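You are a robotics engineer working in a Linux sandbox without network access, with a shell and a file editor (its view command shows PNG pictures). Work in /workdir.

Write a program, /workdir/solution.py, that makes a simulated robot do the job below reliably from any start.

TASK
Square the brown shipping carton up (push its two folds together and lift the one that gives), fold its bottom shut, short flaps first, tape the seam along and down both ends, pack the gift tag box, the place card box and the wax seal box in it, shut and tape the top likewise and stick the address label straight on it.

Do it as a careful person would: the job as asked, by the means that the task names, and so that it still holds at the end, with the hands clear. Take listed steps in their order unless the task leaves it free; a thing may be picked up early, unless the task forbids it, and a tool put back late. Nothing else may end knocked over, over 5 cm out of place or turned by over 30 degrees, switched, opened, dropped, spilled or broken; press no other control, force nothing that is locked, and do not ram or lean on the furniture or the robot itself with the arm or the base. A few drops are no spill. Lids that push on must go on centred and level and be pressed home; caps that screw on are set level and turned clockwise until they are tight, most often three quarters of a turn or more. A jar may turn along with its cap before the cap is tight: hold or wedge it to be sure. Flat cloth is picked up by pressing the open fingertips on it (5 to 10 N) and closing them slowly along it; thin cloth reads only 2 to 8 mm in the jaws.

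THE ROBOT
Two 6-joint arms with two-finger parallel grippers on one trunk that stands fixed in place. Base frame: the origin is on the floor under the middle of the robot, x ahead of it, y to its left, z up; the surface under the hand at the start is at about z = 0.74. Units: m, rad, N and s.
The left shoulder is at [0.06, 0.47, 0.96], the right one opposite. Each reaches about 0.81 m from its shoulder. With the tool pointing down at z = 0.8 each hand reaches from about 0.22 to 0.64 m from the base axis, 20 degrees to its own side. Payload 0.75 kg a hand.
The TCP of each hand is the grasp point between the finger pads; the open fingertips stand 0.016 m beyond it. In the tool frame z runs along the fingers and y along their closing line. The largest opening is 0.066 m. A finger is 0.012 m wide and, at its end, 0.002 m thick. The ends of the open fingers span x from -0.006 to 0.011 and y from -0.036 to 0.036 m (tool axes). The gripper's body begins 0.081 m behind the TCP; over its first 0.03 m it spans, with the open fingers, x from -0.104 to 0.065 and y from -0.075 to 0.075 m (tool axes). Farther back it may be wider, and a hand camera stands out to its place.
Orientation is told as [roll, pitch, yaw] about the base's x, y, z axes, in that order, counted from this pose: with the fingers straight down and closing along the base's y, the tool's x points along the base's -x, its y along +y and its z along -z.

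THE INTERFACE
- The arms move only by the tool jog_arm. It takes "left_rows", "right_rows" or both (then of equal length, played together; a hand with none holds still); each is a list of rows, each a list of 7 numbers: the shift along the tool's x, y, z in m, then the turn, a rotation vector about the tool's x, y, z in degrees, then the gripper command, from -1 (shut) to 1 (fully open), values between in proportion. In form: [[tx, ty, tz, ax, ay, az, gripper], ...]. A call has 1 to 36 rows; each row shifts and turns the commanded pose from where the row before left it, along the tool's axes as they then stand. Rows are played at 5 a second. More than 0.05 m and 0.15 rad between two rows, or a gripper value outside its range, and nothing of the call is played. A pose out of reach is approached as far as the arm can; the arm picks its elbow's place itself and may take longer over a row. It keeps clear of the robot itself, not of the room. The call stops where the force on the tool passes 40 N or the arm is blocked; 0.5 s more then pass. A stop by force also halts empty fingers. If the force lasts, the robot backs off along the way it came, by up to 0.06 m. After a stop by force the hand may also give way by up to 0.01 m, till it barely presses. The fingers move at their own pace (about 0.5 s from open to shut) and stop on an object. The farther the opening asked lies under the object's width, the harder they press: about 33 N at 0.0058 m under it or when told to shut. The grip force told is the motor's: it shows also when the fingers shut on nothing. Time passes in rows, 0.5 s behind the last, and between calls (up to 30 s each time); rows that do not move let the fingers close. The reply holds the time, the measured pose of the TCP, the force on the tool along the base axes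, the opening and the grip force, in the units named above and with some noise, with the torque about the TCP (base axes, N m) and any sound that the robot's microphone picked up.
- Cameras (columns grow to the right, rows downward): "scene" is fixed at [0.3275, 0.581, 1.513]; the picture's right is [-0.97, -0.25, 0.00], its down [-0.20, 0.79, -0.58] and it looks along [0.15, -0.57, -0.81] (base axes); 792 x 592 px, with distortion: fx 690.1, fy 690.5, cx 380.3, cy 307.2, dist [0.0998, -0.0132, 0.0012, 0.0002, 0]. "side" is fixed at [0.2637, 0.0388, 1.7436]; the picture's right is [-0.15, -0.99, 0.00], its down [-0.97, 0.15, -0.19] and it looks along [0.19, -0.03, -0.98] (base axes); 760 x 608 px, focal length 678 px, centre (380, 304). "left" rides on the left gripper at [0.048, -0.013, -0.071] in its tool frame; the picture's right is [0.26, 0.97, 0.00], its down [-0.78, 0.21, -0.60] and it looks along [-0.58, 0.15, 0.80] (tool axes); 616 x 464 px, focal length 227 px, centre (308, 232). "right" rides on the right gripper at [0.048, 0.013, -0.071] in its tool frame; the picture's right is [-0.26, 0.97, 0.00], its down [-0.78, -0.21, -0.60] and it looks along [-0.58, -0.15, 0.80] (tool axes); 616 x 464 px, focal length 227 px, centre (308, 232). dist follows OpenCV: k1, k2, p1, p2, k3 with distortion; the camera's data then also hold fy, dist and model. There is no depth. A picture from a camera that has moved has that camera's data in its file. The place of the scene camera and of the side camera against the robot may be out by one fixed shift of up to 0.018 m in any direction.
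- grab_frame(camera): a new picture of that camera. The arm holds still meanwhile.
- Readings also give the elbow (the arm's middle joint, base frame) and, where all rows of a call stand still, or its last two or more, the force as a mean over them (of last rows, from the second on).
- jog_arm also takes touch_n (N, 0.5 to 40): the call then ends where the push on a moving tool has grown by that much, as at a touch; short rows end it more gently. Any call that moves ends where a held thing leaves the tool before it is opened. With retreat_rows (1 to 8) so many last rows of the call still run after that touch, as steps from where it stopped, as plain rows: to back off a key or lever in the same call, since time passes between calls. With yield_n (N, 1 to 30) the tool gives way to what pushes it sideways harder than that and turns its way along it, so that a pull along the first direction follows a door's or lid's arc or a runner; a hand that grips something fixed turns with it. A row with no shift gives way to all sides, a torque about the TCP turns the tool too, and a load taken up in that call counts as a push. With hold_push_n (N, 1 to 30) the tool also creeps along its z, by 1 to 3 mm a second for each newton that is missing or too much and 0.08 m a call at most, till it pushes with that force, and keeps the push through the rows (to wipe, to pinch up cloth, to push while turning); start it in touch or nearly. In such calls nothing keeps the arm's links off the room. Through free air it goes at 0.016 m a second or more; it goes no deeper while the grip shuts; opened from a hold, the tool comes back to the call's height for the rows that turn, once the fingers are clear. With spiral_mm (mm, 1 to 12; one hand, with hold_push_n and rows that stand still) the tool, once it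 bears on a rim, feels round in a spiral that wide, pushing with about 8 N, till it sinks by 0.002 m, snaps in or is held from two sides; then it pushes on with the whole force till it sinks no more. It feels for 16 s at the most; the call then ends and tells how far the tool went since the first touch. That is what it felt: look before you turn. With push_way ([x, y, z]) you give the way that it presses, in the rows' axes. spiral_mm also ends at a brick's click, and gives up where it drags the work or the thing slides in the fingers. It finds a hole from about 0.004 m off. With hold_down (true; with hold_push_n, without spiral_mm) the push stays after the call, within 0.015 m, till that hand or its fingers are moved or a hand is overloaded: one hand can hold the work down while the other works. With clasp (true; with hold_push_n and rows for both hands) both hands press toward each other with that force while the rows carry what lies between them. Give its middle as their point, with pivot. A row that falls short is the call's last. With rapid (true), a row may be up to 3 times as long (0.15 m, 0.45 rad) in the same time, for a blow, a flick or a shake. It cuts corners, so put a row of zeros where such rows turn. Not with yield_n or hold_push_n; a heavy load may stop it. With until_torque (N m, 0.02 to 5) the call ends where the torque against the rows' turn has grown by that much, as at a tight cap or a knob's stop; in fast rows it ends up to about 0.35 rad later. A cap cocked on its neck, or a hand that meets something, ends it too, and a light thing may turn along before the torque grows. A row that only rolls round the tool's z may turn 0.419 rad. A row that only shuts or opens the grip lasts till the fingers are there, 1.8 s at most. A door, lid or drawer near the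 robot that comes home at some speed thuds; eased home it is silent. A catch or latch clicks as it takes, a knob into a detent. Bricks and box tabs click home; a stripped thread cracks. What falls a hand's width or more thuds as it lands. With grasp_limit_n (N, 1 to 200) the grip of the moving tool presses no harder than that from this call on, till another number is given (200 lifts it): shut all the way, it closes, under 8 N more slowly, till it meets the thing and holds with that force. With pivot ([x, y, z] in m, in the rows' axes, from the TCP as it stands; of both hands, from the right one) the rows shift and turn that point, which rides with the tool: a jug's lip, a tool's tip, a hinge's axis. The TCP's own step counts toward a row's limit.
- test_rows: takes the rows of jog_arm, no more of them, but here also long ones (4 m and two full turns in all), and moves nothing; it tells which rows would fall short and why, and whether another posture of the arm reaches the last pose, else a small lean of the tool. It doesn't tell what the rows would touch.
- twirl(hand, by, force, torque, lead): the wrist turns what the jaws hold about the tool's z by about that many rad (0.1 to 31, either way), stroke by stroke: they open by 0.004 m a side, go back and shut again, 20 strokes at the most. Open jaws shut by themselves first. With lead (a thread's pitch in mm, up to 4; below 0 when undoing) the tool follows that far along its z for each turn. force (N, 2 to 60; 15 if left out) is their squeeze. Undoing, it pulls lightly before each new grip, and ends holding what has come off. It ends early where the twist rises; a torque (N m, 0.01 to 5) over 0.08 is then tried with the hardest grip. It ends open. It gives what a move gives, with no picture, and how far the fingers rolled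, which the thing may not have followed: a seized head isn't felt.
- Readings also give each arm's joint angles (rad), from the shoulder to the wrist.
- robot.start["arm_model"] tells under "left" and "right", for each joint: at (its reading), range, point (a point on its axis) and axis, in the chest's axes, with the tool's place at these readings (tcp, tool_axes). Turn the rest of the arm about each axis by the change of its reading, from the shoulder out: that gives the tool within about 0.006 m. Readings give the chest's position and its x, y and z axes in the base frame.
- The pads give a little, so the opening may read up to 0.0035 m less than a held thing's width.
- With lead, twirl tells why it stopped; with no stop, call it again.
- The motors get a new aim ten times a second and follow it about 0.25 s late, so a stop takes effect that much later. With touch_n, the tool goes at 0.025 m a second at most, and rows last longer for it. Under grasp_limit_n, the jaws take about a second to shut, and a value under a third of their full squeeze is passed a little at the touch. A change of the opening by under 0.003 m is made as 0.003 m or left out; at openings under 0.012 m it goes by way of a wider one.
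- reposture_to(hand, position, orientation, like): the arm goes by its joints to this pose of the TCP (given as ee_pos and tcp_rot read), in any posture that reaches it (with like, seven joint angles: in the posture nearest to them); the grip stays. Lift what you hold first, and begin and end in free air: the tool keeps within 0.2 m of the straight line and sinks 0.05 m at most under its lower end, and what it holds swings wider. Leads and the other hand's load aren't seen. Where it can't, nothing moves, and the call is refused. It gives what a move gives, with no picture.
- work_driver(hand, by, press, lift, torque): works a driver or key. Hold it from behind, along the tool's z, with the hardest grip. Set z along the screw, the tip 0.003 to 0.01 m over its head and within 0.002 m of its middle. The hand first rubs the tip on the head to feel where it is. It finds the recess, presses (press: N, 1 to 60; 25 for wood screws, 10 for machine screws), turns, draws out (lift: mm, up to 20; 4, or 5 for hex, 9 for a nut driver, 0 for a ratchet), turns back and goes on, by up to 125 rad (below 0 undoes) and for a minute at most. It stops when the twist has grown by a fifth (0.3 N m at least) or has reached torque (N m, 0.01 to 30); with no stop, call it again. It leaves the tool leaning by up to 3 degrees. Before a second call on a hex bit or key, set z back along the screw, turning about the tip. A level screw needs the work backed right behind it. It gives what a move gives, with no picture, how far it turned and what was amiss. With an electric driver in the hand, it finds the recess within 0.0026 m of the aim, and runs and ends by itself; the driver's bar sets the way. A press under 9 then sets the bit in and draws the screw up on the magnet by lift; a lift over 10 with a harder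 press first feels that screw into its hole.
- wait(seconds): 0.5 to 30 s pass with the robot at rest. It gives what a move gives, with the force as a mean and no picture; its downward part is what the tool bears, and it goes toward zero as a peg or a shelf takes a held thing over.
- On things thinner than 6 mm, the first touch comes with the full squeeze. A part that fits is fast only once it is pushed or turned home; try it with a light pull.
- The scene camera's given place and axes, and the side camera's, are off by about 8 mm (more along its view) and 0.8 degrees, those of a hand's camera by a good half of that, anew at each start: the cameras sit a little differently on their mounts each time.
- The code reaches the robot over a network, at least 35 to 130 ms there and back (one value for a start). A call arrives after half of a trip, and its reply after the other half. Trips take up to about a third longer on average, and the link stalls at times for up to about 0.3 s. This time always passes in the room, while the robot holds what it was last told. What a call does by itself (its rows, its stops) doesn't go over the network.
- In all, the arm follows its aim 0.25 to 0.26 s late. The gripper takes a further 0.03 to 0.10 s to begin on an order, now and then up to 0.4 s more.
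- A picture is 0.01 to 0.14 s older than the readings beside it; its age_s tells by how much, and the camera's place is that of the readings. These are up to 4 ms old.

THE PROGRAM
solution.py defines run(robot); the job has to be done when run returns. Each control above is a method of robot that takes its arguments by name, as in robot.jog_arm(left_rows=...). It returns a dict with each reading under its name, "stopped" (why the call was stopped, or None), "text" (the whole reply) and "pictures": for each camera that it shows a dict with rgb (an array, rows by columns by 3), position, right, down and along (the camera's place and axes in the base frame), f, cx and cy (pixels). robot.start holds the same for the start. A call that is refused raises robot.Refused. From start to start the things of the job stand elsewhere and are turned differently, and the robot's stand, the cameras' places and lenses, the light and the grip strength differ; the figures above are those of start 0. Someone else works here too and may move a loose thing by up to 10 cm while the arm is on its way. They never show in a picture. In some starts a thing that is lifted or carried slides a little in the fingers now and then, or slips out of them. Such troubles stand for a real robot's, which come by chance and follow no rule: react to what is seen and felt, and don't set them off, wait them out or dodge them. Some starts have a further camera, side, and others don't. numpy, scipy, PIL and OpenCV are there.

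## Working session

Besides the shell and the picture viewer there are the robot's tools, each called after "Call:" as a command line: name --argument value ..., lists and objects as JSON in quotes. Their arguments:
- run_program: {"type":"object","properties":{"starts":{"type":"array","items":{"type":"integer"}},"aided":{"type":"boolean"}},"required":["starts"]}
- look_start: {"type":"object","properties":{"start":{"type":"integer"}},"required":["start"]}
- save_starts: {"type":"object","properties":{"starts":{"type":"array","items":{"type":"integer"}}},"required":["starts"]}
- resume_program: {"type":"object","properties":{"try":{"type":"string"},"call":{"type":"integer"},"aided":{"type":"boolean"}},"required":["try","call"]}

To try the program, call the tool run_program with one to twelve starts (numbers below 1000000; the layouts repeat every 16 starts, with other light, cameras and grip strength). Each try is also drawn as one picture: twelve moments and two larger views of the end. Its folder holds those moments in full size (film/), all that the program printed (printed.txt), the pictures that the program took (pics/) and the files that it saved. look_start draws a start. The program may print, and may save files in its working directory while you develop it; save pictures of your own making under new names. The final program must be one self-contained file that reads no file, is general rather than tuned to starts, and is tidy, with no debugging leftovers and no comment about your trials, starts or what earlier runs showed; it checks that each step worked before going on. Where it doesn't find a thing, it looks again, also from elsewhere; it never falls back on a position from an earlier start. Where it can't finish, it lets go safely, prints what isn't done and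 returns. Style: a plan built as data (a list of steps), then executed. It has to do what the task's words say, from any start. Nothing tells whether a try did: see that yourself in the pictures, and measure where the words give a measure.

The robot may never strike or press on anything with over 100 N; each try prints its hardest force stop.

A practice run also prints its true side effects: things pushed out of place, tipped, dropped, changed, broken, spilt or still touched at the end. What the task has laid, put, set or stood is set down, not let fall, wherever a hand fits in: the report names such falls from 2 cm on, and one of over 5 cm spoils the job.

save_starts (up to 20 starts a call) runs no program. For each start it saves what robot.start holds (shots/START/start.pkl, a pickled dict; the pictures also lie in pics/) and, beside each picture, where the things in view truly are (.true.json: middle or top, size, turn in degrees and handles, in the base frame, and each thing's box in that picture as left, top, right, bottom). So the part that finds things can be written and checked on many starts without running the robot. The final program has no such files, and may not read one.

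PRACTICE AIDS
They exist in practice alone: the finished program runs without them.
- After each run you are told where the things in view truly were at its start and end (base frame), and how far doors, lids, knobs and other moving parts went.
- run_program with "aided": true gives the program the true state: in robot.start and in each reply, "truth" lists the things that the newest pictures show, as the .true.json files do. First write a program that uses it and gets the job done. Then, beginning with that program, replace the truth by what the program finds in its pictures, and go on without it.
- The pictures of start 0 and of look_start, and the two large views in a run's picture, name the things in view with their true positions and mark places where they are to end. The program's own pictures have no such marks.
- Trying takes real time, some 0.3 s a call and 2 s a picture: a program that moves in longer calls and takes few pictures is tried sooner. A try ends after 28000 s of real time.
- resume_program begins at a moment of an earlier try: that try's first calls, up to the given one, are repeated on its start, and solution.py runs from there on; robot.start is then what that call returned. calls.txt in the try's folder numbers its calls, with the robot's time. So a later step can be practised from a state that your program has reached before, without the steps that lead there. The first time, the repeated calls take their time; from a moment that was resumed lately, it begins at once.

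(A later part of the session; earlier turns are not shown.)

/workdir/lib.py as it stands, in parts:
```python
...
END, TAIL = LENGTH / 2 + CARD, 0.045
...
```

View /workdir/v/s.png

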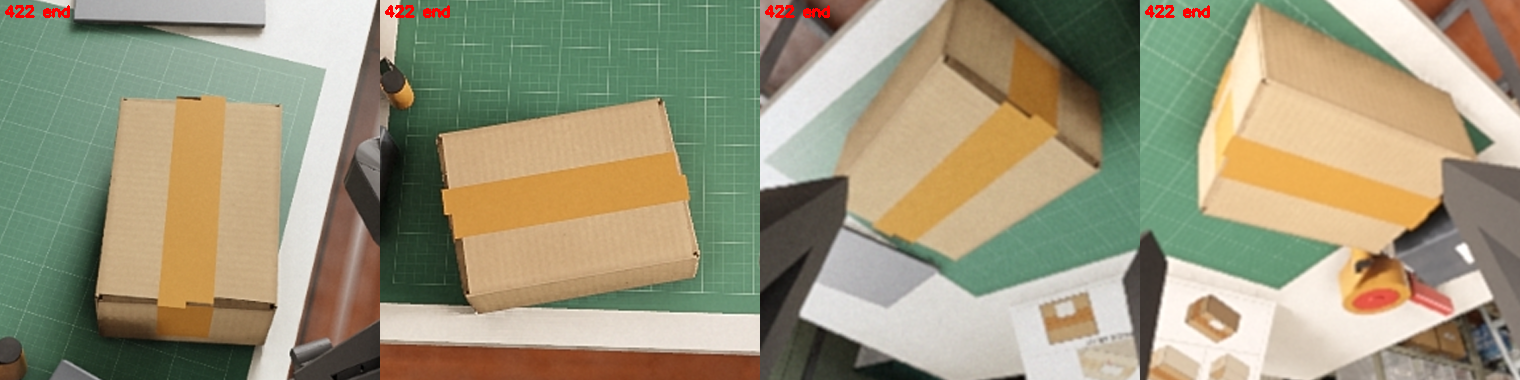

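```bash
cd /workdir
cat src/a_geo.py src/c_rig.py src/f_cell.py
```

```text
import cv2
import numpy as np
from scipy.optimize import least_squares
from scipy.spatial.transform import Rotation

# ---------------------------------------------------------------- geometry

EX, EY, EZ = np.eye(3)
TABLE = 0.74
rad, deg = np.radians, np.degrees
norm = np.linalg.norm


class Trouble(Exception):
    """A step did not come off."""


def vec(*a):
    return np.array(a, float)


def unit(v):
    v = np.asarray(v, float)
    return v / norm(v)


def rot(v):
    """Rotation matrix of a rotation vector."""
    t = norm(v)
    if t < 1e-12:
        return np.eye(3)
    x, y, z = np.asarray(v) / t
    k = np.array([[0, -z, y], [z, 0, -x], [-y, x, 0]])
    return np.eye(3) + np.sin(t) * k + (1 - np.cos(t)) * k @ k


def rotvec(R):
    return Rotation.from_matrix(R).as_rotvec()


def wrap(a, period=2 * np.pi):
    return (a + period / 2) % period - period / 2


def heading(a):
    return vec(np.cos(a), np.sin(a), 0)


def aim(z, x):
    """Axes whose z is as given and whose x lies as near as it can to the given one."""
    z = unit(z)
    x = unit(x - z * (z @ np.asarray(x, float)))
    return np.column_stack([x, np.cross(z, x), z])


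class Pose:
    """A place and axes; pose @ pose chains them, pose(points) maps points outward. The pose of a hand may also tell
    with what force the hand is to push there."""
    push = np.zeros(3)

    def __init__(self, p=(0, 0, 0), R=np.eye(3)):
        self.p, self.R = np.array(p, float), np.array(R, float)

    def __matmul__(self, other):
        return Pose(self.p + self.R @ other.p, self.R @ other.R)

    def __call__(self, points):
        return np.asarray(points, float) @ self.R.T + self.p

    def __add__(self, shift):
        return Pose(self.p + shift, self.R)

    def inv(self):
        return Pose(-self.R.T @ self.p, self.R.T)

    def pushing(self, force):
        pose = Pose(self.p, self.R)
        pose.push = np.array(force, float)
        return pose

    def toward(self, other, t):
        pose = Pose(self.p + t * (other.p - self.p), self.R @ rot(t * rotvec(self.R.T @ other.R)))
        return pose.pushing(self.push + t * (other.push - self.push))

    def gap(self, other):
        return norm(other.p - self.p), norm(rotvec(self.R.T @ other.R))


# ---------------------------------------------------------------- the arms' kinematics

SIDE = {"left": 1, "right": -1}
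Q_LOW = vec(-3.054, -1.815, 0.035, -3.054, -1.832, -3.054)
Q_HIGH = vec(3.054, 1.221, 3.106, 3.054, 2.199, 3.054)
UPPER, CRANK, FORE, HAND = np.hypot(0.3, 0.06), np.arctan2(0.06, 0.3), 0.3, 0.2
DOWN = np.diag([-1.0, 1.0, -1.0])
FLANGE = np.array([[0, 0, 1], [0, 1, 0], [-1, 0, 0.0]])
TIP = vec(0.004, 0, 0.016)


def shoulder(hand):
    return vec(0.06, 0.47 * SIDE[hand], 0.96)


def chain(hand, q):
    """Points on the six joint axes, the axes and the pose of the TCP."""
    s, base = SIDE[hand], shoulder(hand)
    R1 = rot(-s * q[0] * EZ)
    elbow = base + R1 @ rot(q[1] * EY) @ vec(0.06, 0, 0.3)
    R3 = R1 @ rot((q[1] + q[2] - np.pi / 2) * EY)
    wrist = elbow + FORE * R3[:, 0]
    R4 = R3 @ rot(-s * q[3] * EX)
    R6 = R4 @ rot(q[4] * EY) @ rot(-s * q[5] * EX)
    axes = [-s * EZ, R1[:, 1], R1[:, 1], -s * R3[:, 0], R4[:, 1], -s * R6[:, 0]]
    points = [base, base, elbow, wrist, wrist, wrist]
    return np.array(points), np.array(axes), Pose(wrist + HAND * R6[:, 0], R6 @ FLANGE)


def forward(hand, q):
    return chain(hand, q)[2]


def inverse(hand, pose, near):
    """Elbow-up joint angles for a pose, the nearest to `near` first; limits are not checked."""
    s = SIDE[hand]
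    w = pose.p - HAND * pose.R[:, 2] - shoulder(hand)
    c = (w @ w - UPPER ** 2 - FORE ** 2) / (2 * UPPER * FORE)
    if abs(c) > 1:
        return []
    bend = np.arccos(c)
    q1 = -s * np.arctan2(w[1], w[0])
    q2 = np.arctan2(np.hypot(w[0], w[1]), w[2]) - np.arctan2(FORE * np.sin(bend), UPPER + FORE * c) - CRANK
    q3 = bend + CRANK
    M = (rot(-s * q1 * EZ) @ rot((q2 + q3 - np.pi / 2) * EY)).T @ pose.R @ FLANGE.T
    found = [vec(q1, q2, q3, -s * np.arctan2(k * M[1, 0], -k * M[2, 0]), k * np.arccos(np.clip(M[0, 0], -1, 1)),
                 -s * np.arctan2(k * M[0, 1], k * M[0, 2])) for k in (1, -1)]
    return sorted(found, key=lambda q: np.abs(q - near)[3:].sum())


# ---------------------------------------------------------------- moving the arms

LAG = rad(vec(0.1, 0.8, 0.48, 0.25, 0.27, 0.2))         # how far friction keeps each joint behind its command
DROOP = rad(vec(0, 0.21, 0.3, 1.6, 1.6, 1.6))           # how far each joint sinks for 1 N m of the arm's own weight
GIVE = rad(vec(0.76, 0.18, 0.16, 0.85, 0.16, 3.0))      # how far each joint gives to 1 N m from outside
STRETCHED = vec(-9, -9, CRANK + 0.1, -9, -9, -9)
ERROR_SPREAD = np.r_[rad(vec(0.8, 0.5, 0.5, 3, 2, 3)), 0.012, 0.012, 0.002, [0.0035] * 3, [rad(0.5)] * 3]


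def read_pose(reply, hand):
    return Pose(reply[hand + "_ee_pos"], Rotation.from_euler("xyz", reply[hand + "_tcp_rot"]).as_matrix() @ DOWN)


def grip_for(opening):
    return float(np.clip((opening - 0.002) / 0.032 - 1, -1, 1))


def tips_at(point, R):
    """The pose of the TCP that puts the middle of the fingertips at a point."""
    return Pose(point - R @ TIP, R)


class Arm:
    """One arm: how its true pose differs from its readings, and what to command to reach a true pose."""

    def __init__(self, hand, start):
        self.hand, self.side = hand, SIDE[hand]
        self.error = np.zeros(15)                       # joint offsets, shift of the base, shift and turn of the camera
        self.sightings = []
        self.command = read_pose(start, hand)
        self.mount = self.command.inv() @ camera_pose(start["pictures"][hand])
        self.read(start)
        self.aim = self.q.copy()                        # the joint readings that the last row was meant to give
        self.trend, self.bias, self.adrift = np.zeros(6), np.zeros(6), False
        self.grip, self.push, self.point = 1.0, np.zeros(3), TIP
        self.held, self.load = [], (0.0, np.zeros(3))   # the blocks of what it holds; their mass and its place

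    def read(self, reply):
        rough = np.delete(reply[self.hand + "_joint angles"], 2)
        self.q = (inverse(self.hand, read_pose(reply, self.hand), rough) or [rough])[0]
        self.opening = reply[self.hand + "_finger_gap"]
        self.force = vec(*reply[self.hand + "_wrist_force"])

    def true(self, q, error=None):
        error = self.error if error is None else error
        return forward(self.hand, q + error[:6]) + error[6:9]

    def eye(self, error=None):
        error = self.error if error is None else error
        return Pose(self.mount.p + error[9:12], rot(error[12:]) @ self.mount.R)

    @property
    def pose(self):
        return self.true(self.q)

    @property
    def goal(self):
        return self.true(self.aim).pushing(self.push)

    @property
    def miss(self):
        return self.pose(self.point) - self.goal(self.point)

    def postures(self, pose, near, margin=0.06):
        """The joint readings that give a true pose, the nearest to `near` first."""
        found = [q - self.error[:6] for q in inverse(self.hand, pose + -self.error[6:9], near + self.error[:6])]
        return [q for q in found if (q > Q_LOW + margin).all() and (q < Q_HIGH - margin).all() and q[2] > CRANK + 0.15]

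    def trace(self, path, q):
        """The joint readings along a path of true poses from q on, or None where the arm can't follow it."""
        track = [q]
        for pose in path:
            found = self.postures(pose, track[-1])
            if not found or np.abs(found[0] - track[-1]).max() > 1.5:
                return None
            track.append(found[0])
        return track[1:]

    def bend(self, path, point, slack):
        """Smooth joint readings, clear of the joints' ends, that keep a point of the hand on a path of poses and let the
        hand's axes give way where they must; slack is the matrix of how far they may turn. Returns them and the worst
        turn, as a multiple of the slack."""
        count, weight, best = len(path), np.linalg.inv(slack), (None, np.inf)
        low, high = np.maximum(Q_LOW + 0.2, STRETCHED + 0.48), Q_HIGH - 0.2
        smooth = np.kron(np.diff(np.eye(count), axis=0), np.eye(6)) / 0.35
        for q in inverse(self.hand, path[count // 2], self.aim):
            track = np.tile(q, (count, 1))
            for _ in range(30):
                outside = np.clip(track, low, high) - track
                normal = smooth.T @ smooth + np.diag(1e3 * (outside != 0).ravel() + 1.0)
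                pull, misses = 1e3 * outside.ravel() - smooth.T @ smooth @ track.ravel(), []
                for k, pose in enumerate(path):
                    points, axes, tcp = chain(self.hand, track[k] + self.error[:6])
                    rates = np.vstack([np.cross(axes, tcp(point) - points).T / 0.001, weight @ axes.T])
                    misses.append(np.r_[(pose(point) - tcp(point) - self.error[6:9]) / 0.001, weight @ rotvec(pose.R @ tcp.R.T)])
                    normal[6 * k:6 * k + 6, 6 * k:6 * k + 6] += rates.T @ rates
                    pull[6 * k:6 * k + 6] += rates.T @ misses[-1]
                step = np.linalg.solve(normal, pull).reshape(count, 6)
                track = track + step / np.maximum(1, np.abs(step).max(1, keepdims=True) / 0.25)
                if np.abs(step).max() < 0.004:
                    break
            best = min(best, (track, np.abs(misses).max()), key=lambda b: b[1])
        return best

    def ease(self, q):
        """How far, in rad, the arm is from its joints' ends, from full stretch and from a straight wrist."""
        straight = min(abs(q[4]), abs(q[4] + self.error[4]))
        return min((q - Q_LOW).min(), (Q_HIGH - q).min(), 0.6 * (q[2] - CRANK - 0.1), straight)

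    def sag(self, q):
        """How far the joints give under the arm's own weight, the load and the push that is asked for."""
        points, axes, tcp = chain(self.hand, q)

        def torque(at, force, joints=6):
            return (np.cross(at - points, force) * axes).sum(1) * (np.arange(6) < joints)

        weight = -9.81 * EZ
        own = torque(points[2], 0.7 * weight, 2) + torque(points[3], 0.5 * weight, 3) + torque(tcp((-0.015, 0, -0.12)), 0.3 * weight)
        return DROOP * own + GIVE * (torque(tcp(self.load[1]), self.load[0] * weight) - torque(tcp(self.point), self.push)) + self.bias

    def ask(self, q):
        """What to command for the joints to come to rest at q."""
        self.trend = np.clip(self.trend + (q - self.aim) / rad(0.12), -1, 1)
        return np.clip(q - self.sag(q) + LAG * self.trend, np.maximum(Q_LOW + 0.01, STRETCHED), Q_HIGH - 0.01)

    def row(self, q, push):
        self.push = push
        command = forward(self.hand, self.ask(q))
        step = self.command.inv() @ command
        shift, turn = step.p, rotvec(step.R)
        shift, turn = shift * min(1, 0.0495 / (norm(shift) + 1e-12)), turn * min(1, 0.149 / (norm(turn) + 1e-12))
        self.command, self.aim = self.command @ Pose(shift, rot(turn)), q
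        return [float(x) for x in (*shift, *deg(turn), self.grip)]

    def calibrate(self, q, pose, information):
        """Takes in one sighting of the camera's true pose at the joint readings q."""
        floor = np.diag([0.0005 ** 2] * 3 + [0.002 ** 2] * 3)
        weight = np.linalg.cholesky(np.linalg.inv(np.linalg.inv(information) + floor)).T
        self.sightings.append((q, pose, weight))

        def misses(x):
            out = []
            for q, seen, weight in self.sightings:
                eye = self.true(q, x * ERROR_SPREAD) @ self.eye(x * ERROR_SPREAD)
                out.append(weight @ np.r_[seen.p - eye.p, rotvec(seen.R @ eye.R.T)])
            return np.concatenate(out)

        fit = least_squares(lambda x: np.r_[misses(x), x], self.error / ERROR_SPREAD, loss="soft_l1", f_scale=2.0)
        self.error = fit.x * ERROR_SPREAD
        return np.abs(misses(fit.x)).max()


class Rig:
    """Both arms and all cameras, in the frame in which the mat lies where it was first seen."""

    def __init__(self, robot):
        self.robot, self.reply = robot, robot.start
        self.arms = {hand: Arm(hand, robot.start) for hand in SIDE}
        self.left, self.right = self.arms["left"], self.arms["right"]
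        self.fixed = {name: camera_pose(p) for name, p in robot.start["pictures"].items() if name not in SIDE}
        self.white = {name: vec(5.45, 0, 0.02) for name in robot.start["pictures"]}
        self.mat = None

    def call(self, control, **arguments):
        self.reply = getattr(self.robot, control)(**arguments)
        for arm in self.arms.values():
            arm.read(self.reply)
        return self.reply

    def look(self, name):
        picture = self.robot.grab_frame(camera=name)["pictures"][name]
        if name in self.fixed:
            return View(name, picture, self.fixed[name], self.white[name])
        arm = self.arms[name]
        q = (inverse(name, camera_pose(picture) @ arm.mount.inv(), arm.q) or [arm.q])[0]
        view = View(name, picture, arm.true(q) @ arm.eye(), self.white[name])
        view.q = q
        return view

    def play(self, tracks, **options):
        """Plays tracks ({arm: [(q, push), ...]}) together, a row for each entry."""
        count = max(len(track) for track in tracks.values())
        for first in range(0, count, 36):
            rows = {arm.hand + "_rows": [arm.row(*track[min(k, len(track) - 1)]) for k in range(first, min(count, first + 36))]
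                    for arm, track in tracks.items()}
            reply = self.call("jog_arm", **rows, **options)
            if reply["stopped"] or "out of reach" in reply["text"]:
                for arm in tracks:
                    arm.aim, arm.push, arm.adrift = arm.q.copy(), np.zeros(3), True
                    arm.command = forward(arm.hand, arm.q if reply["stopped"] else arm.ask(arm.q))
                raise Trouble("a move was cut short: " + (reply["stopped"] or "out of reach"))

    def glide(self, tracks, speed=np.inf, **options):
        """Plays tracks together, with more rows between their entries where one would be too long or too fast."""
        fine = {arm: [] for arm in tracks}
        for k in range(max(len(track) for track in tracks.values())):
            ends = {arm: (fine[arm][-1] if k else (arm.aim, arm.push), track[min(k, len(track) - 1)]) for arm, track in tracks.items()}
            parts = max(max(joint_rows(arm, a[0], b[0], speed), int(np.ceil(norm(b[1] - a[1]) / 5))) for arm, (a, b) in ends.items())
            for arm, (a, b) in ends.items():
                fine[arm] += [(a[0] + (b[0] - a[0]) * t, a[1] + (b[1] - a[1]) * t) for t in np.arange(1, parts + 1) / parts]
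        self.play(fine, **options)

    def move(self, goals, speed=0.2, **options):
        """Straight lines through one or more true poses ({arm: pose or [pose, ...]}), the hands keeping pace."""
        goals = {arm: [arm.goal] + (goal if isinstance(goal, list) else [goal]) for arm, goal in goals.items()}
        paths = {arm: [] for arm in goals}
        for k in range(1, max(len(goal) for goal in goals.values())):
            ends = {arm: (goal[min(k - 1, len(goal) - 1)], goal[min(k, len(goal) - 1)]) for arm, goal in goals.items()}
            parts = max(1, *(int(np.ceil(max(d, a / 4) * 5 / speed - 1e-6)) for d, a in (p.gap(q) for p, q in ends.values())))
            for arm, (a, b) in ends.items():
                paths[arm] += [a.toward(b, (j + 1) / parts) for j in range(parts)]
        tracks = {arm: arm.trace(path, arm.aim) for arm, path in paths.items()}
        if None in tracks.values():
            raise Trouble("a hand can't follow its path")
        self.glide({arm: list(zip(tracks[arm], (pose.push for pose in paths[arm]))) for arm in paths}, **options)

    def swing(self, routes):
        """Goes by the joints through free air ({arm: [q, ...]})."""
        self.glide({arm: [(q, np.zeros(3)) for q in route] for arm, route in routes.items()})

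    def sync(self, arm, q):
        """Goes by the joints to q, and leaves the commanded pose known exactly."""
        arm.push = np.zeros(3)
        command = forward(arm.hand, arm.ask(q))
        try:
            self.call("reposture_to", hand=arm.hand, position=command.p.tolist(), like=np.insert(q, 2, 0).tolist(),
                      orientation=Rotation.from_matrix(command.R @ DOWN).as_euler("xyz").tolist())
            arm.command, arm.aim, arm.adrift = command, q, False
        except self.robot.Refused:
            self.swing({arm: [q]})

    def stay(self, arms, rows=1, **options):
        self.play({arm: [(arm.aim, arm.push)] * rows for arm in arms}, **options)

    def settle(self, *arms):
        """In free air: learns by how much the joints have missed their aim, and makes up for it."""
        for arm in arms:
            miss = arm.q - arm.aim
            arm.bias += miss * np.where(miss * arm.trend < 0, 1.0, 0.7)
            arm.trend = np.where(np.abs(miss) > rad(0.15), -np.sign(miss), arm.trend)
        self.stay(arms)

    def grip(self, arm, opening, rows=3, **options):
        arm.grip = grip_for(opening)
        self.stay([arm], rows, **options)


def joint_rows(arm, a, b, speed):
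    """How many rows a straight move of the joints takes."""
    poses = [forward(arm.hand, a + (b - a) * t) for t in np.linspace(0, 1, 5 if np.abs(b - a).max() > 0.3 else 2)]
    rate = max(max(d / 0.044, turn / 0.135) for d, turn in (p.gap(q) for p, q in zip(poses, poses[1:]))) * (len(poses) - 1)
    pace = max(norm(poses[-1](arm.point) - poses[0](arm.point)), poses[0].gap(poses[-1])[1] / 4) * 5 / speed
    return max(1, int(np.ceil(max(rate, pace, np.abs(b - a).max() / 0.25))))


# ---------------------------------------------------------------- calibration

# camera's place from the mat's middle (y to the hand's own side), height over the table, and the wrist's roll
SIGHTINGS = [(-0.13, 0.22, 0.36, 0.6), (-0.04, 0.14, 0.27, 2.3), (-0.17, 0.05, 0.27, 1.2), (-0.2, 0.15, 0.24, -0.8),
             (-0.02, 0.25, 0.30, -1.9), (-0.12, 0.1, 0.33, -0.2), (-0.1, 0.2, 0.3, 1.7)]


def parked(arm):
    return vec(0.25, -0.45, 1.75, 0, 1.75, 0.25)


def gaze(arm, eye, target, roll):
    """Joint readings that put the hand's camera at `eye`, looking at `target`, with the wrist rolled about so."""
    poses = [Pose(eye, aim(target - eye, heading(a))) @ arm.eye().inv() for a in np.arange(0, 2 * np.pi, 0.2)]
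    found = [q for pose in poses for q in arm.postures(pose, arm.aim, 0.15) if q[2] > 0.55 and q[4] > 0.25 and abs(q[3]) < 1.4]
    return min(found, key=lambda q: abs(q[5] - roll), default=None)


def calibrate(rig):
    for arm in rig.arms.values():
        rig.sync(arm, parked(arm))
    views = [rig.look(name) for name in rig.fixed]
    rig.mat = find_mat(views)
    if rig.mat is None:
        raise Trouble("the mat is not to be seen")
    for view in views:
        if align_to_mat(view, rig.mat, 0.012, 0.015, (25, 12, 6, 3, 2)) is not None:
            rig.fixed[view.name] = view.pose
        rig.white[view.name] = table_white(view, rig.mat)
    for arm in rig.arms.values():
        for x, y, z, roll in SIGHTINGS:
            q = gaze(arm, rig.mat + vec(x, y * arm.side, z), rig.mat + vec(-0.02, 0.03 * arm.side, 0), roll)
            if q is None:
                continue
            rig.sync(arm, q)
            view = rig.look(arm.hand)
            information = align_to_mat(view, rig.mat, 0.02, 0.06, (45, 25, 12, 6, 3, 2))
            if information is not None and view.grid_marks > 50:
                rig.white[arm.hand] = table_white(view, rig.mat)
                worst = arm.calibrate(view.q, view.pose, information)
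                if len(arm.sightings) >= 5 and worst < 4:
                    break
        rig.sync(arm, parked(arm))
        if len(arm.sightings) < 3:
            raise Trouble(f"the {arm.hand} hand's camera can't be set against the mat")


# ---------------------------------------------------------------- getting about

def slant(toward, degrees):
    """The direction that leans so far from straight down."""
    return np.asarray(toward) * np.sin(rad(degrees)) - EZ * np.cos(rad(degrees))


def pressing(point, normal, R, finger=0.0):
    """The pose in which the shut fingertips, or the one so far along y, just touch a face at that point."""
    return tips_at(point + normal * (np.abs(normal @ R)[:2] @ (0.005, 0.0015 if finger else 0.003)) - finger * R[:, 1], R)


class Way:
    """Of several paths of poses for an arm, the one that it follows with the most ease, and its posture at the start."""

    def __init__(self, arm, paths, obstacles=()):
        self.arm, self.path, self.q, self.ease, self.choice = arm, None, None, -np.inf, None
        for k, path in enumerate(paths):
            for q in arm.postures(path[0], arm.aim):
                track = arm.trace(path, q)
                if track is None:
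                    continue
                ease = min(0.3, *(arm.ease(q) for q in track)) - 0.003 * np.abs(q - arm.aim).sum() - 0.04 * k / len(paths)
                if obstacles and ease > self.ease:
                    ease += 20 * min(0, *(clearance(arm_blocks(arm, q), obstacles) - 0.008 for q in track))
                if ease > self.ease:
                    self.path, self.q, self.ease, self.choice = path, q, ease, k


class Cell(Rig):
    """The rig, and what is known of the things on the table."""

    def __init__(self, robot):
        super().__init__(robot)
        self.things = {}

    @property
    def carton(self):
        return self.things["carton"]

    def obstacles(self, *but):
        """The blocks of the robot's body, the leaflet behind the mat and the things, but for those named."""
        x, y, _ = self.mat
        blocks = [span((-0.2, 0.17), (-0.35, 0.35), (0.5, 0.84)), span((x + 0.245, x + 0.5), (y - 0.3, y + 0.3), (0.7, 1.0))]
        return blocks + [block for name, thing in self.things.items() if name not in but for block in thing.blocks()]

    def travel(self, goals):
        """Goes through free air to joint readings ({arm: q}), with the arms raised on the way as far as is needed."""
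        fixed = self.obstacles() + [span((0.1, 1), (-1, 1), (0.5, TABLE))]

        def room(qs):
            left, right = (arm_blocks(arm, qs.get(arm, arm.aim)) for arm in (self.left, self.right))
            moving = (left if self.left in goals else []) + (right if self.right in goals else [])
            return min(clearance(moving, fixed), clearance(left, right))

        def least_room(routes):
            return min(room({arm: route[k] + (route[k + 1] - route[k]) * t for arm, route in routes.items()})
                       for k, count in enumerate((3, 12, 3)) for t in (np.arange(count) + 0.5) / count)

        need, tried = min(0.03, room({}), room(goals)) - 0.003, []
        for first, last in ((0, 0), (0, 0.2), (0.2, 0), (0.2, 0.2), (0.2, 0.45), (0.45, 0.2), (0.45, 0.45), (0.7, 0.7)):
            routes = {arm: [arm.aim, arm.aim - first * np.eye(6)[1], q - last * np.eye(6)[1], q] for arm, q in goals.items()}
            tried.append((least_room(routes), routes))
            if tried[-1][0] >= need:
                break
        least, routes = max(tried, key=lambda t: t[0])
        if least < min(0, need):
            raise Trouble("there is no clear way for the arms")
        self.swing({arm: route[1:] for arm, route in routes.items()})

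    def begin(self, *ways):
        """Takes the arms to the start of their ways and on to the second pose, where they settle."""
        if any(way.path is None for way in ways):
            raise Trouble("the work is out of reach")
        self.travel({way.arm: way.q for way in ways})
        self.move({way.arm: way.path[1] for way in ways})
        self.settle(*(way.arm for way in ways))

    def watch(self, middle, *arms):
        """Takes the hands, clear over everything, to where their cameras see the work."""
        goals = {}
        for arm in arms or self.arms.values():
            toward = unit(vec(0.6, -0.8 * arm.side, 0))
            pose = tips_at(vec(middle[0], middle[1], TABLE + 0.31) - 0.25 * toward, aim(slant(toward, 24), -toward))
            goals[arm] = arm.postures(pose, vec(0, 0, 0, 0, 1.3, 0))[0]
        self.travel(goals)
        for arm in goals:
            if arm.adrift:
                self.sync(arm, arm.aim)

    def views(self):
        return [self.look(name) for name in (*self.fixed, *SIDE)]
```

```bash
cd /workdir && cat src/b_vis.py src/d_models.py
```

```text
# ---------------------------------------------------------------- pictures

def camera_pose(picture):
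    axes = np.column_stack([picture["right"], picture["down"], picture["along"]])
    return Pose(picture["position"], Rotation.from_matrix(axes).as_matrix())


class View:
    """A picture with its camera. Its features are log brightness, log green/red and log green/blue."""

    def __init__(self, name, picture, pose, white=(5.45, 0, 0.02)):
        self.name, self.pose, self.rgb = name, pose, np.asarray(picture["rgb"])
        self.f = vec(picture["f"], picture.get("fy", picture["f"]))
        self.c = vec(picture["cx"], picture["cy"])
        self.dist = picture.get("dist")
        self.size = vec(*self.rgb.shape[1::-1])
        self.log = log = np.log(cv2.GaussianBlur(self.rgb.astype(np.float32), (0, 0), 0.6) + 12)
        self.feat = np.dstack([log.mean(2), log[..., 1] - log[..., 0], log[..., 1] - log[..., 2]])
        self.balance(white)

    def balance(self, white):
        """Stacks the features, counted from those of the bare table, on the picture's own colours."""
        self.white, self.maps = white, {}
        self.stack = np.dstack([self.feat - np.float32(white), np.exp(self.log)])

    def depth(self, points):
        return (np.asarray(points) - self.pose.p) @ self.pose.R[:, 2]

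    def project(self, points, pose=None):
        pose = pose or self.pose
        X = (np.asarray(points, float) - pose.p) @ pose.R
        xy = X[..., :2] / np.maximum(X[..., 2:], 1e-3)
        if self.dist is not None:
            k1, k2, p1, p2, k3 = self.dist
            x, y = xy[..., 0], xy[..., 1]
            r2 = np.minimum(x * x + y * y, 2.0)
            k = 1 + r2 * (k1 + r2 * (k2 + r2 * k3))
            xy = np.stack([x * k + 2 * p1 * x * y + p2 * (r2 + 2 * x * x),
                           y * k + p1 * (r2 + 2 * y * y) + 2 * p2 * x * y], -1)
        return xy * self.f + self.c

    def inside(self, uv, margin=2):
        return ((uv > margin) & (uv < self.size - 1 - margin)).all(-1)

    def sample(self, uv, image=None):
        image = self.feat if image is None else image
        flat = uv.reshape(-1, 2).astype(np.float32)
        grid = np.vstack([flat, np.zeros((1000 - len(flat) % 1000, 2), np.float32)]).reshape(-1, 1000, 2)
        out = cv2.remap(image, grid[..., 0], grid[..., 1], cv2.INTER_LINEAR, borderMode=cv2.BORDER_REPLICATE)
        return out.reshape((-1,) + image.shape[2:])[:len(flat)].reshape(uv.shape[:-1] + image.shape[2:])

    def across(self, points, along, outward):
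        """Where edge points lie in the picture, the edge's normal there, and pixels per metre along it."""
        uv = self.project(points)
        t = self.project(points + 1e-3 * along) - uv
        n = t[:, ::-1] * (-1, 1) / (norm(t, axis=1, keepdims=True) + 1e-12)
        k = ((self.project(points + 1e-3 * outward) - uv) * n).sum(1)
        return uv, n * np.where(k < 0, -1, 1)[:, None], np.abs(k) * 1e3

    def profile(self, uv, n, reach, image=None):
        """Half-pixel steps across an edge: the steps, what is seen there, and whether it is in the picture."""
        d = np.arange(-reach, reach + 0.01, 0.5)
        line = uv[:, None] + d[None, :, None] * n[:, None]
        t = (n[:, ::-1] * (-1.5, 1.5))[:, None]
        return d, sum(self.sample(line + k * t, image) for k in (-1, 0, 1)) / 3, self.inside(line)


def peak(d, score):
    """Place and height of each row's highest score."""
    k = np.clip(score.argmax(1), 1, len(d) - 2)
    a, b, c = (score[np.arange(len(k)), k + j] for j in (-1, 0, 1))
    return d[k] + 0.5 * np.clip(0.5 * (a - c) / np.minimum(a - 2 * b + c, -1e-9), -1, 1), b * (b >= a) * (b >= c)


def along_lines(lines, step):
    """Points on (from, to, outward) lines, with the lines' directions and outward directions."""
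    out = []
    for a, b, outward in lines:
        a, b = np.asarray(a, float), np.asarray(b, float)
        k = max(2, round(norm(b - a) / step))
        out.append([a + (b - a) * ((np.arange(k) + 0.5) / k)[:, None], np.tile(unit(b - a), (k, 1)),
                    np.tile(vec(*outward), (k, 1))])
    return [np.vstack(part) for part in zip(*out)]


def soften(r):
    """Residuals whose squares sum to a Cauchy loss."""
    return np.sign(r) * np.sqrt(np.log1p(r * r))


def table_grid(xs, ys, z):
    X, Y = np.meshgrid(xs, ys, indexing="ij")
    return np.stack([X, Y, np.full_like(X, z)], -1)


# ---------------------------------------------------------------- the cutting mat, as a ruler for all cameras

MAT_HALF = vec(0.2, 0.22, 0)
MAT_RIM = along_lines([((k * 0.2, -0.22, 0), (k * 0.2, 0.22, 0), (k, 0, 0)) for k in (1, -1)]
                      + [((-0.2, k * 0.22, 0), (0.2, k * 0.22, 0), (0, k, 0)) for k in (1, -1)], 0.005)
MAT_GRID = along_lines([((x, -0.2, 0), (x, 0.2, 0), EX) for x in np.arange(-0.18, 0.18, 0.05)]
                       + [((-0.18, y, 0), (0.18, y, 0), EY) for y in np.arange(-0.2, 0.21, 0.05)], 0.01)


def find_mat(views):
    """Middle of the mat: the place that holds the most green and the least bare table."""
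    grid = table_grid(np.arange(0.1, 1.0, 0.004), np.arange(-0.5, 0.5, 0.004), TABLE)
    score = np.zeros(grid.shape[:2], np.float32)
    for view in views:
        uv = view.project(grid)
        f = view.sample(uv)
        bare = (f[..., 0] > 4.9) & (np.abs(f[..., 1]) < 0.1) & (f[..., 2] < 0.15)
        score += ((f[..., 1] > 0.18) * 1.0 - bare) * view.inside(uv) / len(views)
    score = cv2.boxFilter(score, -1, (110, 100))
    return grid[np.unravel_index(score.argmax(), score.shape)] if score.max() > 0.08 else None


def mat_marks(view, mat, reach, grid):
    """Points of the mat's rim or grid lines, with where they are seen and the normal there."""
    points, along, outward = MAT_GRID if grid else MAT_RIM
    points = points + mat
    uv, n, scale = view.across(points, along, outward)
    ok = view.inside(uv, 6 if grid else -reach) & (view.depth(points) > 0.03) & (scale > (300 if grid else 100))
    points, uv, n = points[ok], uv[ok], n[ok]
    if not len(points):
        return points, uv, n
    d, f, seen = view.profile(uv, n, reach + 3)
    if grid:
        a, mid, b = f[:, 2:-10], f[:, 6:-6], f[:, 10:-2]
        good = (np.minimum(a[..., 1], b[..., 1]) > 0.15) & (np.abs(a[..., 0] - b[..., 0]) < 0.12)
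        score = (mid[..., 0] - 0.5 * (a[..., 0] + b[..., 0])) / 0.03
    else:
        a, b, light = f[:, :-12], f[:, 12:], np.exp(f[..., 0])
        good = ((a[..., 1] - b[..., 1] > 0.12) & (a[..., 1] > 0.1) & (b[..., 0] - a[..., 0] > 0.15)
                & (b[..., 2] < 0.17) & seen[:, :-12] & seen[:, 12:])
        score = (light[:, 7:-5] - light[:, 5:-7]) / 6
    off, height = peak(d[6:-6], score * good)
    return points[height > 1], (uv + off[:, None] * n)[height > 1], n[height > 1]


def table_white(view, mat):
    """The features of the bare table round the mat."""
    points = mat + MAT_RIM[0] + 0.015 * MAT_RIM[2]
    uv = view.project(points)
    f = view.sample(uv)[view.inside(uv) & (view.depth(points) > 0.03)]
    f = f[(f[:, 0] > 4.6) & (np.abs(f[:, 1]) < 0.13) & (np.abs(f[:, 2]) < 0.16)]
    return np.median(f[f[:, 0] >= np.median(f[:, 0])], 0) if len(f) > 20 else view.white


def align_to_mat(view, mat, shift, turn, reaches):
    """Moves the view's camera so that the mat fits. Returns the fit's information matrix, or None."""
    given, x = view.pose, np.zeros(6)

    def moved(x):
        return Pose(given.p + x[:3], rot(x[3:]) @ given.R)

    def misses(x):
        return ((view.project(points, moved(x)) - uv) * n).sum(1)

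    for reach in reaches:
        marks = [mat_marks(view, mat, reach, grid) for grid in ((False, True) if reach <= 3 else (False,))]
        points, uv, n = (np.vstack(part) for part in zip(*marks))
        if len(points) < 25:
            view.pose = given
            return None
        fit = least_squares(lambda x: np.r_[0.5 * soften(misses(x) / max(0.4, reach / 6)), x[:3] / shift, x[3:] / turn],
                            x, x_scale=[0.01] * 3 + [0.03] * 3, max_nfev=30)
        x = fit.x
        view.pose = moved(x)
    if np.mean(np.abs(misses(x)) < 0.7) < 0.85:
        view.pose = given
        return None
    view.grid_marks = len(marks[-1][0])
    return fit.jac.T @ fit.jac


# ---------------------------------------------------------------- fitting models to pictures

CORNERS = np.array([[x, y, z] for x in (-1, 1) for y in (-1, 1) for z in (-1, 1)], float)


def span(x, y, z):
    """The block, a pose and half sizes, between so much and so much on each axis."""
    low, high = np.array([x, y, z], float).T
    return Pose((low + high) / 2), (high - low) / 2


def placed(pose, blocks):
    return [(pose @ p, half) for p, half in blocks]


def corners(blocks):
    return [pose(CORNERS * half) for pose, half in blocks]


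def drum(radius, *heights):
    """The corners of a disc or a cylinder about the z axis."""
    return np.array([radius * heading(a) + z * EZ for z in heights for a in np.arange(0, 2 * np.pi, np.pi / 16)])


def outline(view, solids, step):
    """Points on the outline that convex solids show together. Each lies between two of their corners, counted through
    all solids: returns these, how far between them, and the place and the outward normal in the picture."""
    mask, ends, parts, first = np.zeros(view.rgb.shape[:2], np.uint8), [np.zeros((0, 2), int)], [np.zeros(0)], 0
    for solid in solids:
        if view.depth(solid).min() > 0.005:
            uv = np.float32(np.clip(view.project(solid), -4000, 4000))
            hull = cv2.convexHull(uv, returnPoints=False)[:, 0]
            cv2.fillConvexPoly(mask, np.int32(uv[hull] * 16), 1, shift=4)
            hull = np.r_[hull, hull[0]]
            way = np.r_[0, np.cumsum(norm(np.diff(solid[hull], axis=0), axis=1))]
            edge, part = np.divmod(np.interp(np.arange(step / 2, way[-1], step), way, np.arange(len(hull))), 1)
            ends.append(first + np.column_stack([hull[edge.astype(int)], hull[edge.astype(int) + 1]]))
            parts.append(part)
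        first += len(solid)
    ends, parts, points = np.vstack(ends), np.concatenate(parts)[:, None], np.vstack(solids)
    a, b = points[ends[:, 0]], points[ends[:, 1]]
    uv = view.project(a + parts * (b - a))
    along = view.project(a + (parts + 0.01) * (b - a)) - uv
    n = along[:, ::-1] * (1, -1) / (norm(along, axis=1, keepdims=True) + 1e-12)
    free = view.inside(uv, 4) & (view.sample(uv + 2 * n, mask) == 0) & (view.sample(uv + 4 * n, mask) == 0)
    return ends[free], parts[free], uv[free], n[free]


def edge_marks(view, uv, n, reach, gate):
    """Which of these edge points are found in the picture, and where. gate(inner, outer) tells an edge by its colours."""
    d, f, seen = view.profile(uv, n, reach + 2.5, view.stack)
    good = gate(f[:, :-10, :3], f[:, 10:, :3]) & seen[:, :-10] & seen[:, 10:]
    slope = norm(f[:, 6:-4, 3:] - f[:, 4:-6, 3:], axis=-1)
    off, height = peak(d[5:-5], slope * good / (1 + (d[5:-5] / (1.5 * reach)) ** 2))
    return height > 5, uv + off[:, None] * n


def fit_outline(views, model, x0, spread, reaches=(0.02, 0.01, 0.005, 0.003), step=0.008):
    """Fits model(x), a list of (gate, convex solids), to the views. Returns x and the share of its outline that was found."""
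    x, spread, marks = np.array(x0, float), np.asarray(spread) + 1e-6, []

    def misses(x):
        points = [np.vstack(solids) for _, solids in model(x)]
        return np.concatenate([((view.project(points[k][ends[:, 0]] * (1 - parts) + points[k][ends[:, 1]] * parts) - uv) * n).sum(1) / px
                               for view, k, ends, parts, uv, n, px in marks])

    for reach in reaches:
        marks, offered = [], 0
        for k, (gate, solids) in enumerate(model(x)):
            for view in views:
                ends, parts, uv, n = outline(view, solids, step)
                if len(ends):
                    px = float(np.clip(round(reach * view.f[0] / np.median(view.depth(np.vstack(solids)[ends[:, 0]]))), 2, 30))
                    found, uv = edge_marks(view, uv, n, px, gate)
                    marks.append((view, k, ends[found], parts[found], uv[found], n[found], max(0.6, px / 5)))
                    offered += len(ends)
        if sum(len(mark[2]) for mark in marks) < 8:
            return np.array(x0, float), 0.0
        x = x0 + least_squares(lambda y: np.r_[0.6 * soften(misses(x0 + y * spread)), y], (x - x0) / spread, max_nfev=15).x * spread
    return x, np.sum(np.abs(misses(x)) < 1.5) / offered


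def is_card(f):
    return (f[..., 1] < -0.05) & (f[..., 1] > -0.33) & (f[..., 2] > 0.08) & (f[..., 2] - f[..., 1] > 0.2)


def is_tape(f):
    return (f[..., 2] > 0.5) & (f[..., 1] < -0.12) & (f[..., 2] > -1.25 * f[..., 1])


def is_robot(f):
    return (f[..., 0] < -0.75) & (np.abs(f[..., 1]) < 0.13) & (np.abs(f[..., 2]) < 0.15)


def is_red(f):
    return (f[..., 1] < -0.33) & (f[..., 2] < -0.4 * f[..., 1]) & (f[..., 2] > -0.08)


def is_amber(f):
    return (f[..., 1] < -0.15) & (f[..., 2] > 0.28) & (f[..., 2] > -1.1 * f[..., 1])


def red_edge(inner, outer):
    return is_red(inner) & ~is_red(outer) & ~is_robot(outer)


def amber_edge(inner, outer):
    return is_amber(inner) & (outer[..., 2] - outer[..., 1] < 0.6 * (inner[..., 2] - inner[..., 1])) & ~is_robot(outer)


def card_edge(inner, outer):
    return ((is_card(inner) | is_tape(inner)) & ~is_robot(outer)
            & ((outer[..., 2] - outer[..., 1] < 0.16) | ((outer[..., 1] < -0.36) & ~is_tape(outer))))


def level(x):
    """The frame on the table at x[:2], turned by x[2]."""
    return Pose(vec(x[0], x[1], TABLE), rot(x[2] * EZ))


def likeness(view, test):
    """A picture that is 1 where the colour passes the test, 0 where the robot may hide it, and -1 elsewhere."""
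    if test not in view.maps:
        f = view.stack[..., :3]
        view.maps[test] = cv2.GaussianBlur(np.where(test(f), 1, np.where(is_robot(f), 0, -1)).astype(np.float32), (0, 0), 1.5)
    return view.maps[test]


def agreement(views, test, points):
    """For each point, the mean over the views of its likeness."""
    total = 0
    for view in views:
        uv = view.project(points)
        total = total + view.sample(uv, likeness(view, test)) * view.inside(uv)
    return total / len(views)


def search(views, parts, middle, reach, yaw, turn, cell=0.025, step=rad(12)):
    """The score, place and yaw at which a thing's parts, [(colour test, points)], fall best on their colours."""
    best = vec(middle[0], middle[1], yaw)
    for _ in range(4):
        shifts = np.arange(-np.ceil(reach / cell), np.ceil(reach / cell) + 1) * cell
        places = table_grid(best[0] + shifts, best[1] + shifts, TABLE).reshape(-1, 3)
        yaws = best[2] + np.arange(-np.ceil(turn / step), np.ceil(turn / step) + 1) * step
        scores = np.array([np.mean([agreement(views, test, places[:, None] + points @ rot(a * EZ).T).mean(1)
                                    for test, points in parts], 0) for a in yaws])
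        k, j = np.unravel_index(scores.argmax(), scores.shape)
        best, reach, turn, cell, step = np.r_[places[j, :2], yaws[k]], cell, step / 2, cell / 2, step / 2
    return scores.max(), best


# ---------------------------------------------------------------- the carton

LENGTH, WIDTH, HEIGHT, CARD, FLAP = 0.21, 0.15, 0.091, 0.0035, 0.076
WALLS = ("front", "right", "back", "left")


def carton_blocks(pose, shear, flaps):
    """The carton's walls and flaps. Its frame lies in the middle of the front wall's inner face: x toward the right
    wall, y toward the top, z into the carton. shear is 90 degrees when square; flaps[end][wall], bottom first, is 0
    for a flap in line with its wall and 90 degrees for a shut one."""
    side = WIDTH * vec(np.cos(shear), 0, np.sin(shear))
    corners = [-LENGTH / 2 * EX, LENGTH / 2 * EX, LENGTH / 2 * EX + side, -LENGTH / 2 * EX + side]
    blocks = []
    for k in range(4):
        a, b = corners[k], corners[(k + 1) % 4]
        x = unit(b - a)
        z = np.cross(x, EY)
        wall = pose @ Pose((a + b) / 2 - CARD / 2 * z, np.column_stack([x, EY, z]))
        span, high = (LENGTH / 2, HEIGHT / 2) if k % 2 == 0 else (WIDTH / 2, HEIGHT / 2 - 0.004)
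        blocks.append((wall, vec(span, high, CARD / 2)))
        for end, sign in enumerate((-1, 1)):
            flap = wall @ Pose(sign * high * EY, rot(sign * flaps[end][k] * EX)) @ Pose(sign * FLAP / 2 * EY)
            blocks.append((flap, vec(span - (0.002 if k % 2 == 0 else 0.005), FLAP / 2, CARD / 2)))
    return blocks


def surface(blocks, step):
    """Points spread over the middle planes of flat blocks."""
    def spread(half):
        count = max(2, round(2 * half / step))
        return np.linspace(-half + 0.003, half - 0.003, count)

    return np.vstack([pose(table_grid(spread(half[0]), spread(half[1]), 0).reshape(-1, 3)) for pose, half in blocks])


class Carton:
    """Where the carton is. Its stance is "lying" on its front wall, "upturned" on its top flaps or "upright" on its
    shut bottom. x holds its place, the heading of its length, its shear and the angles of the four flaps that are
    toward the robot (lying) or up (standing): near, right, far and left."""

    def __init__(self, stance, x):
        self.stance, self.x = stance, np.r_[x, np.zeros(8 - len(x))]
        self.shear, self.flaps = self.x[3], self.x[4:]
        self.level = level(self.x)                      # on the table, under the front wall's or the carton's middle
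        self.u, self.w = self.level.R[:, 0], self.level.R[:, 1]
        self.rim = HEIGHT + (FLAP if stance == "upturned" else CARD / 2)
        self.top = self.level.p + (self.rim + CARD / 2) * EZ
        if stance == "lying":
            self.pose = self.level + CARD * EZ
        else:
            half = WIDTH / 2 * vec(np.cos(self.shear), np.sin(self.shear), 0)
            self.pose = self.level @ Pose((self.rim - HEIGHT / 2) * EZ - half, rot(-np.pi / 2 * EX))

    def blocks(self):
        return carton_blocks(self.pose, self.shear, [self.flaps, [np.pi / 2 * (self.stance == "upright")] * 4])

    def hinge(self, k):
        """Standing: the frame in the middle of a flap's crease, with x into the carton and z up."""
        wall, half = self.blocks()[3 * k]
        return Pose(wall(-half[1] * EY), aim(EZ, wall.R[:, 2]))

    def fitted(self, views, spread, reaches=(0.01, 0.005, 0.003)):
        """The carton near this one whose outline fits the views best, and how much of its outline was found."""
        x, support = fit_outline(views, lambda x: [(card_edge, corners(Carton(self.stance, x).blocks()))], self.x, spread, reaches)
        return Carton(self.stance, x), support


def find_carton(views, stance, shears, flaps, middle, yaws):
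    """Looks for the carton in that stance and with those flaps, within 0.2 m of the middle."""
    found = []
    for shear in shears:
        points = surface(Carton(stance, np.r_[0, 0, 0, shear, flaps]).blocks(), 0.04) - TABLE * EZ
        found += [(*search(views, [(is_card, points)], middle, 0.2, yaw, 0), shear) for yaw in yaws]
    spread = np.r_[0.01, 0.01, 0.1, 0.1 if len(shears) > 1 else 0.05, [0.03] * 4]
    fits = [Carton(stance, np.r_[x, shear, flaps]).fitted(views, spread, (0.02, 0.01, 0.005, 0.003))
            for _, x, shear in sorted(found, key=lambda f: -f[0])[:4]]
    return max(fits, key=lambda f: f[1])
```

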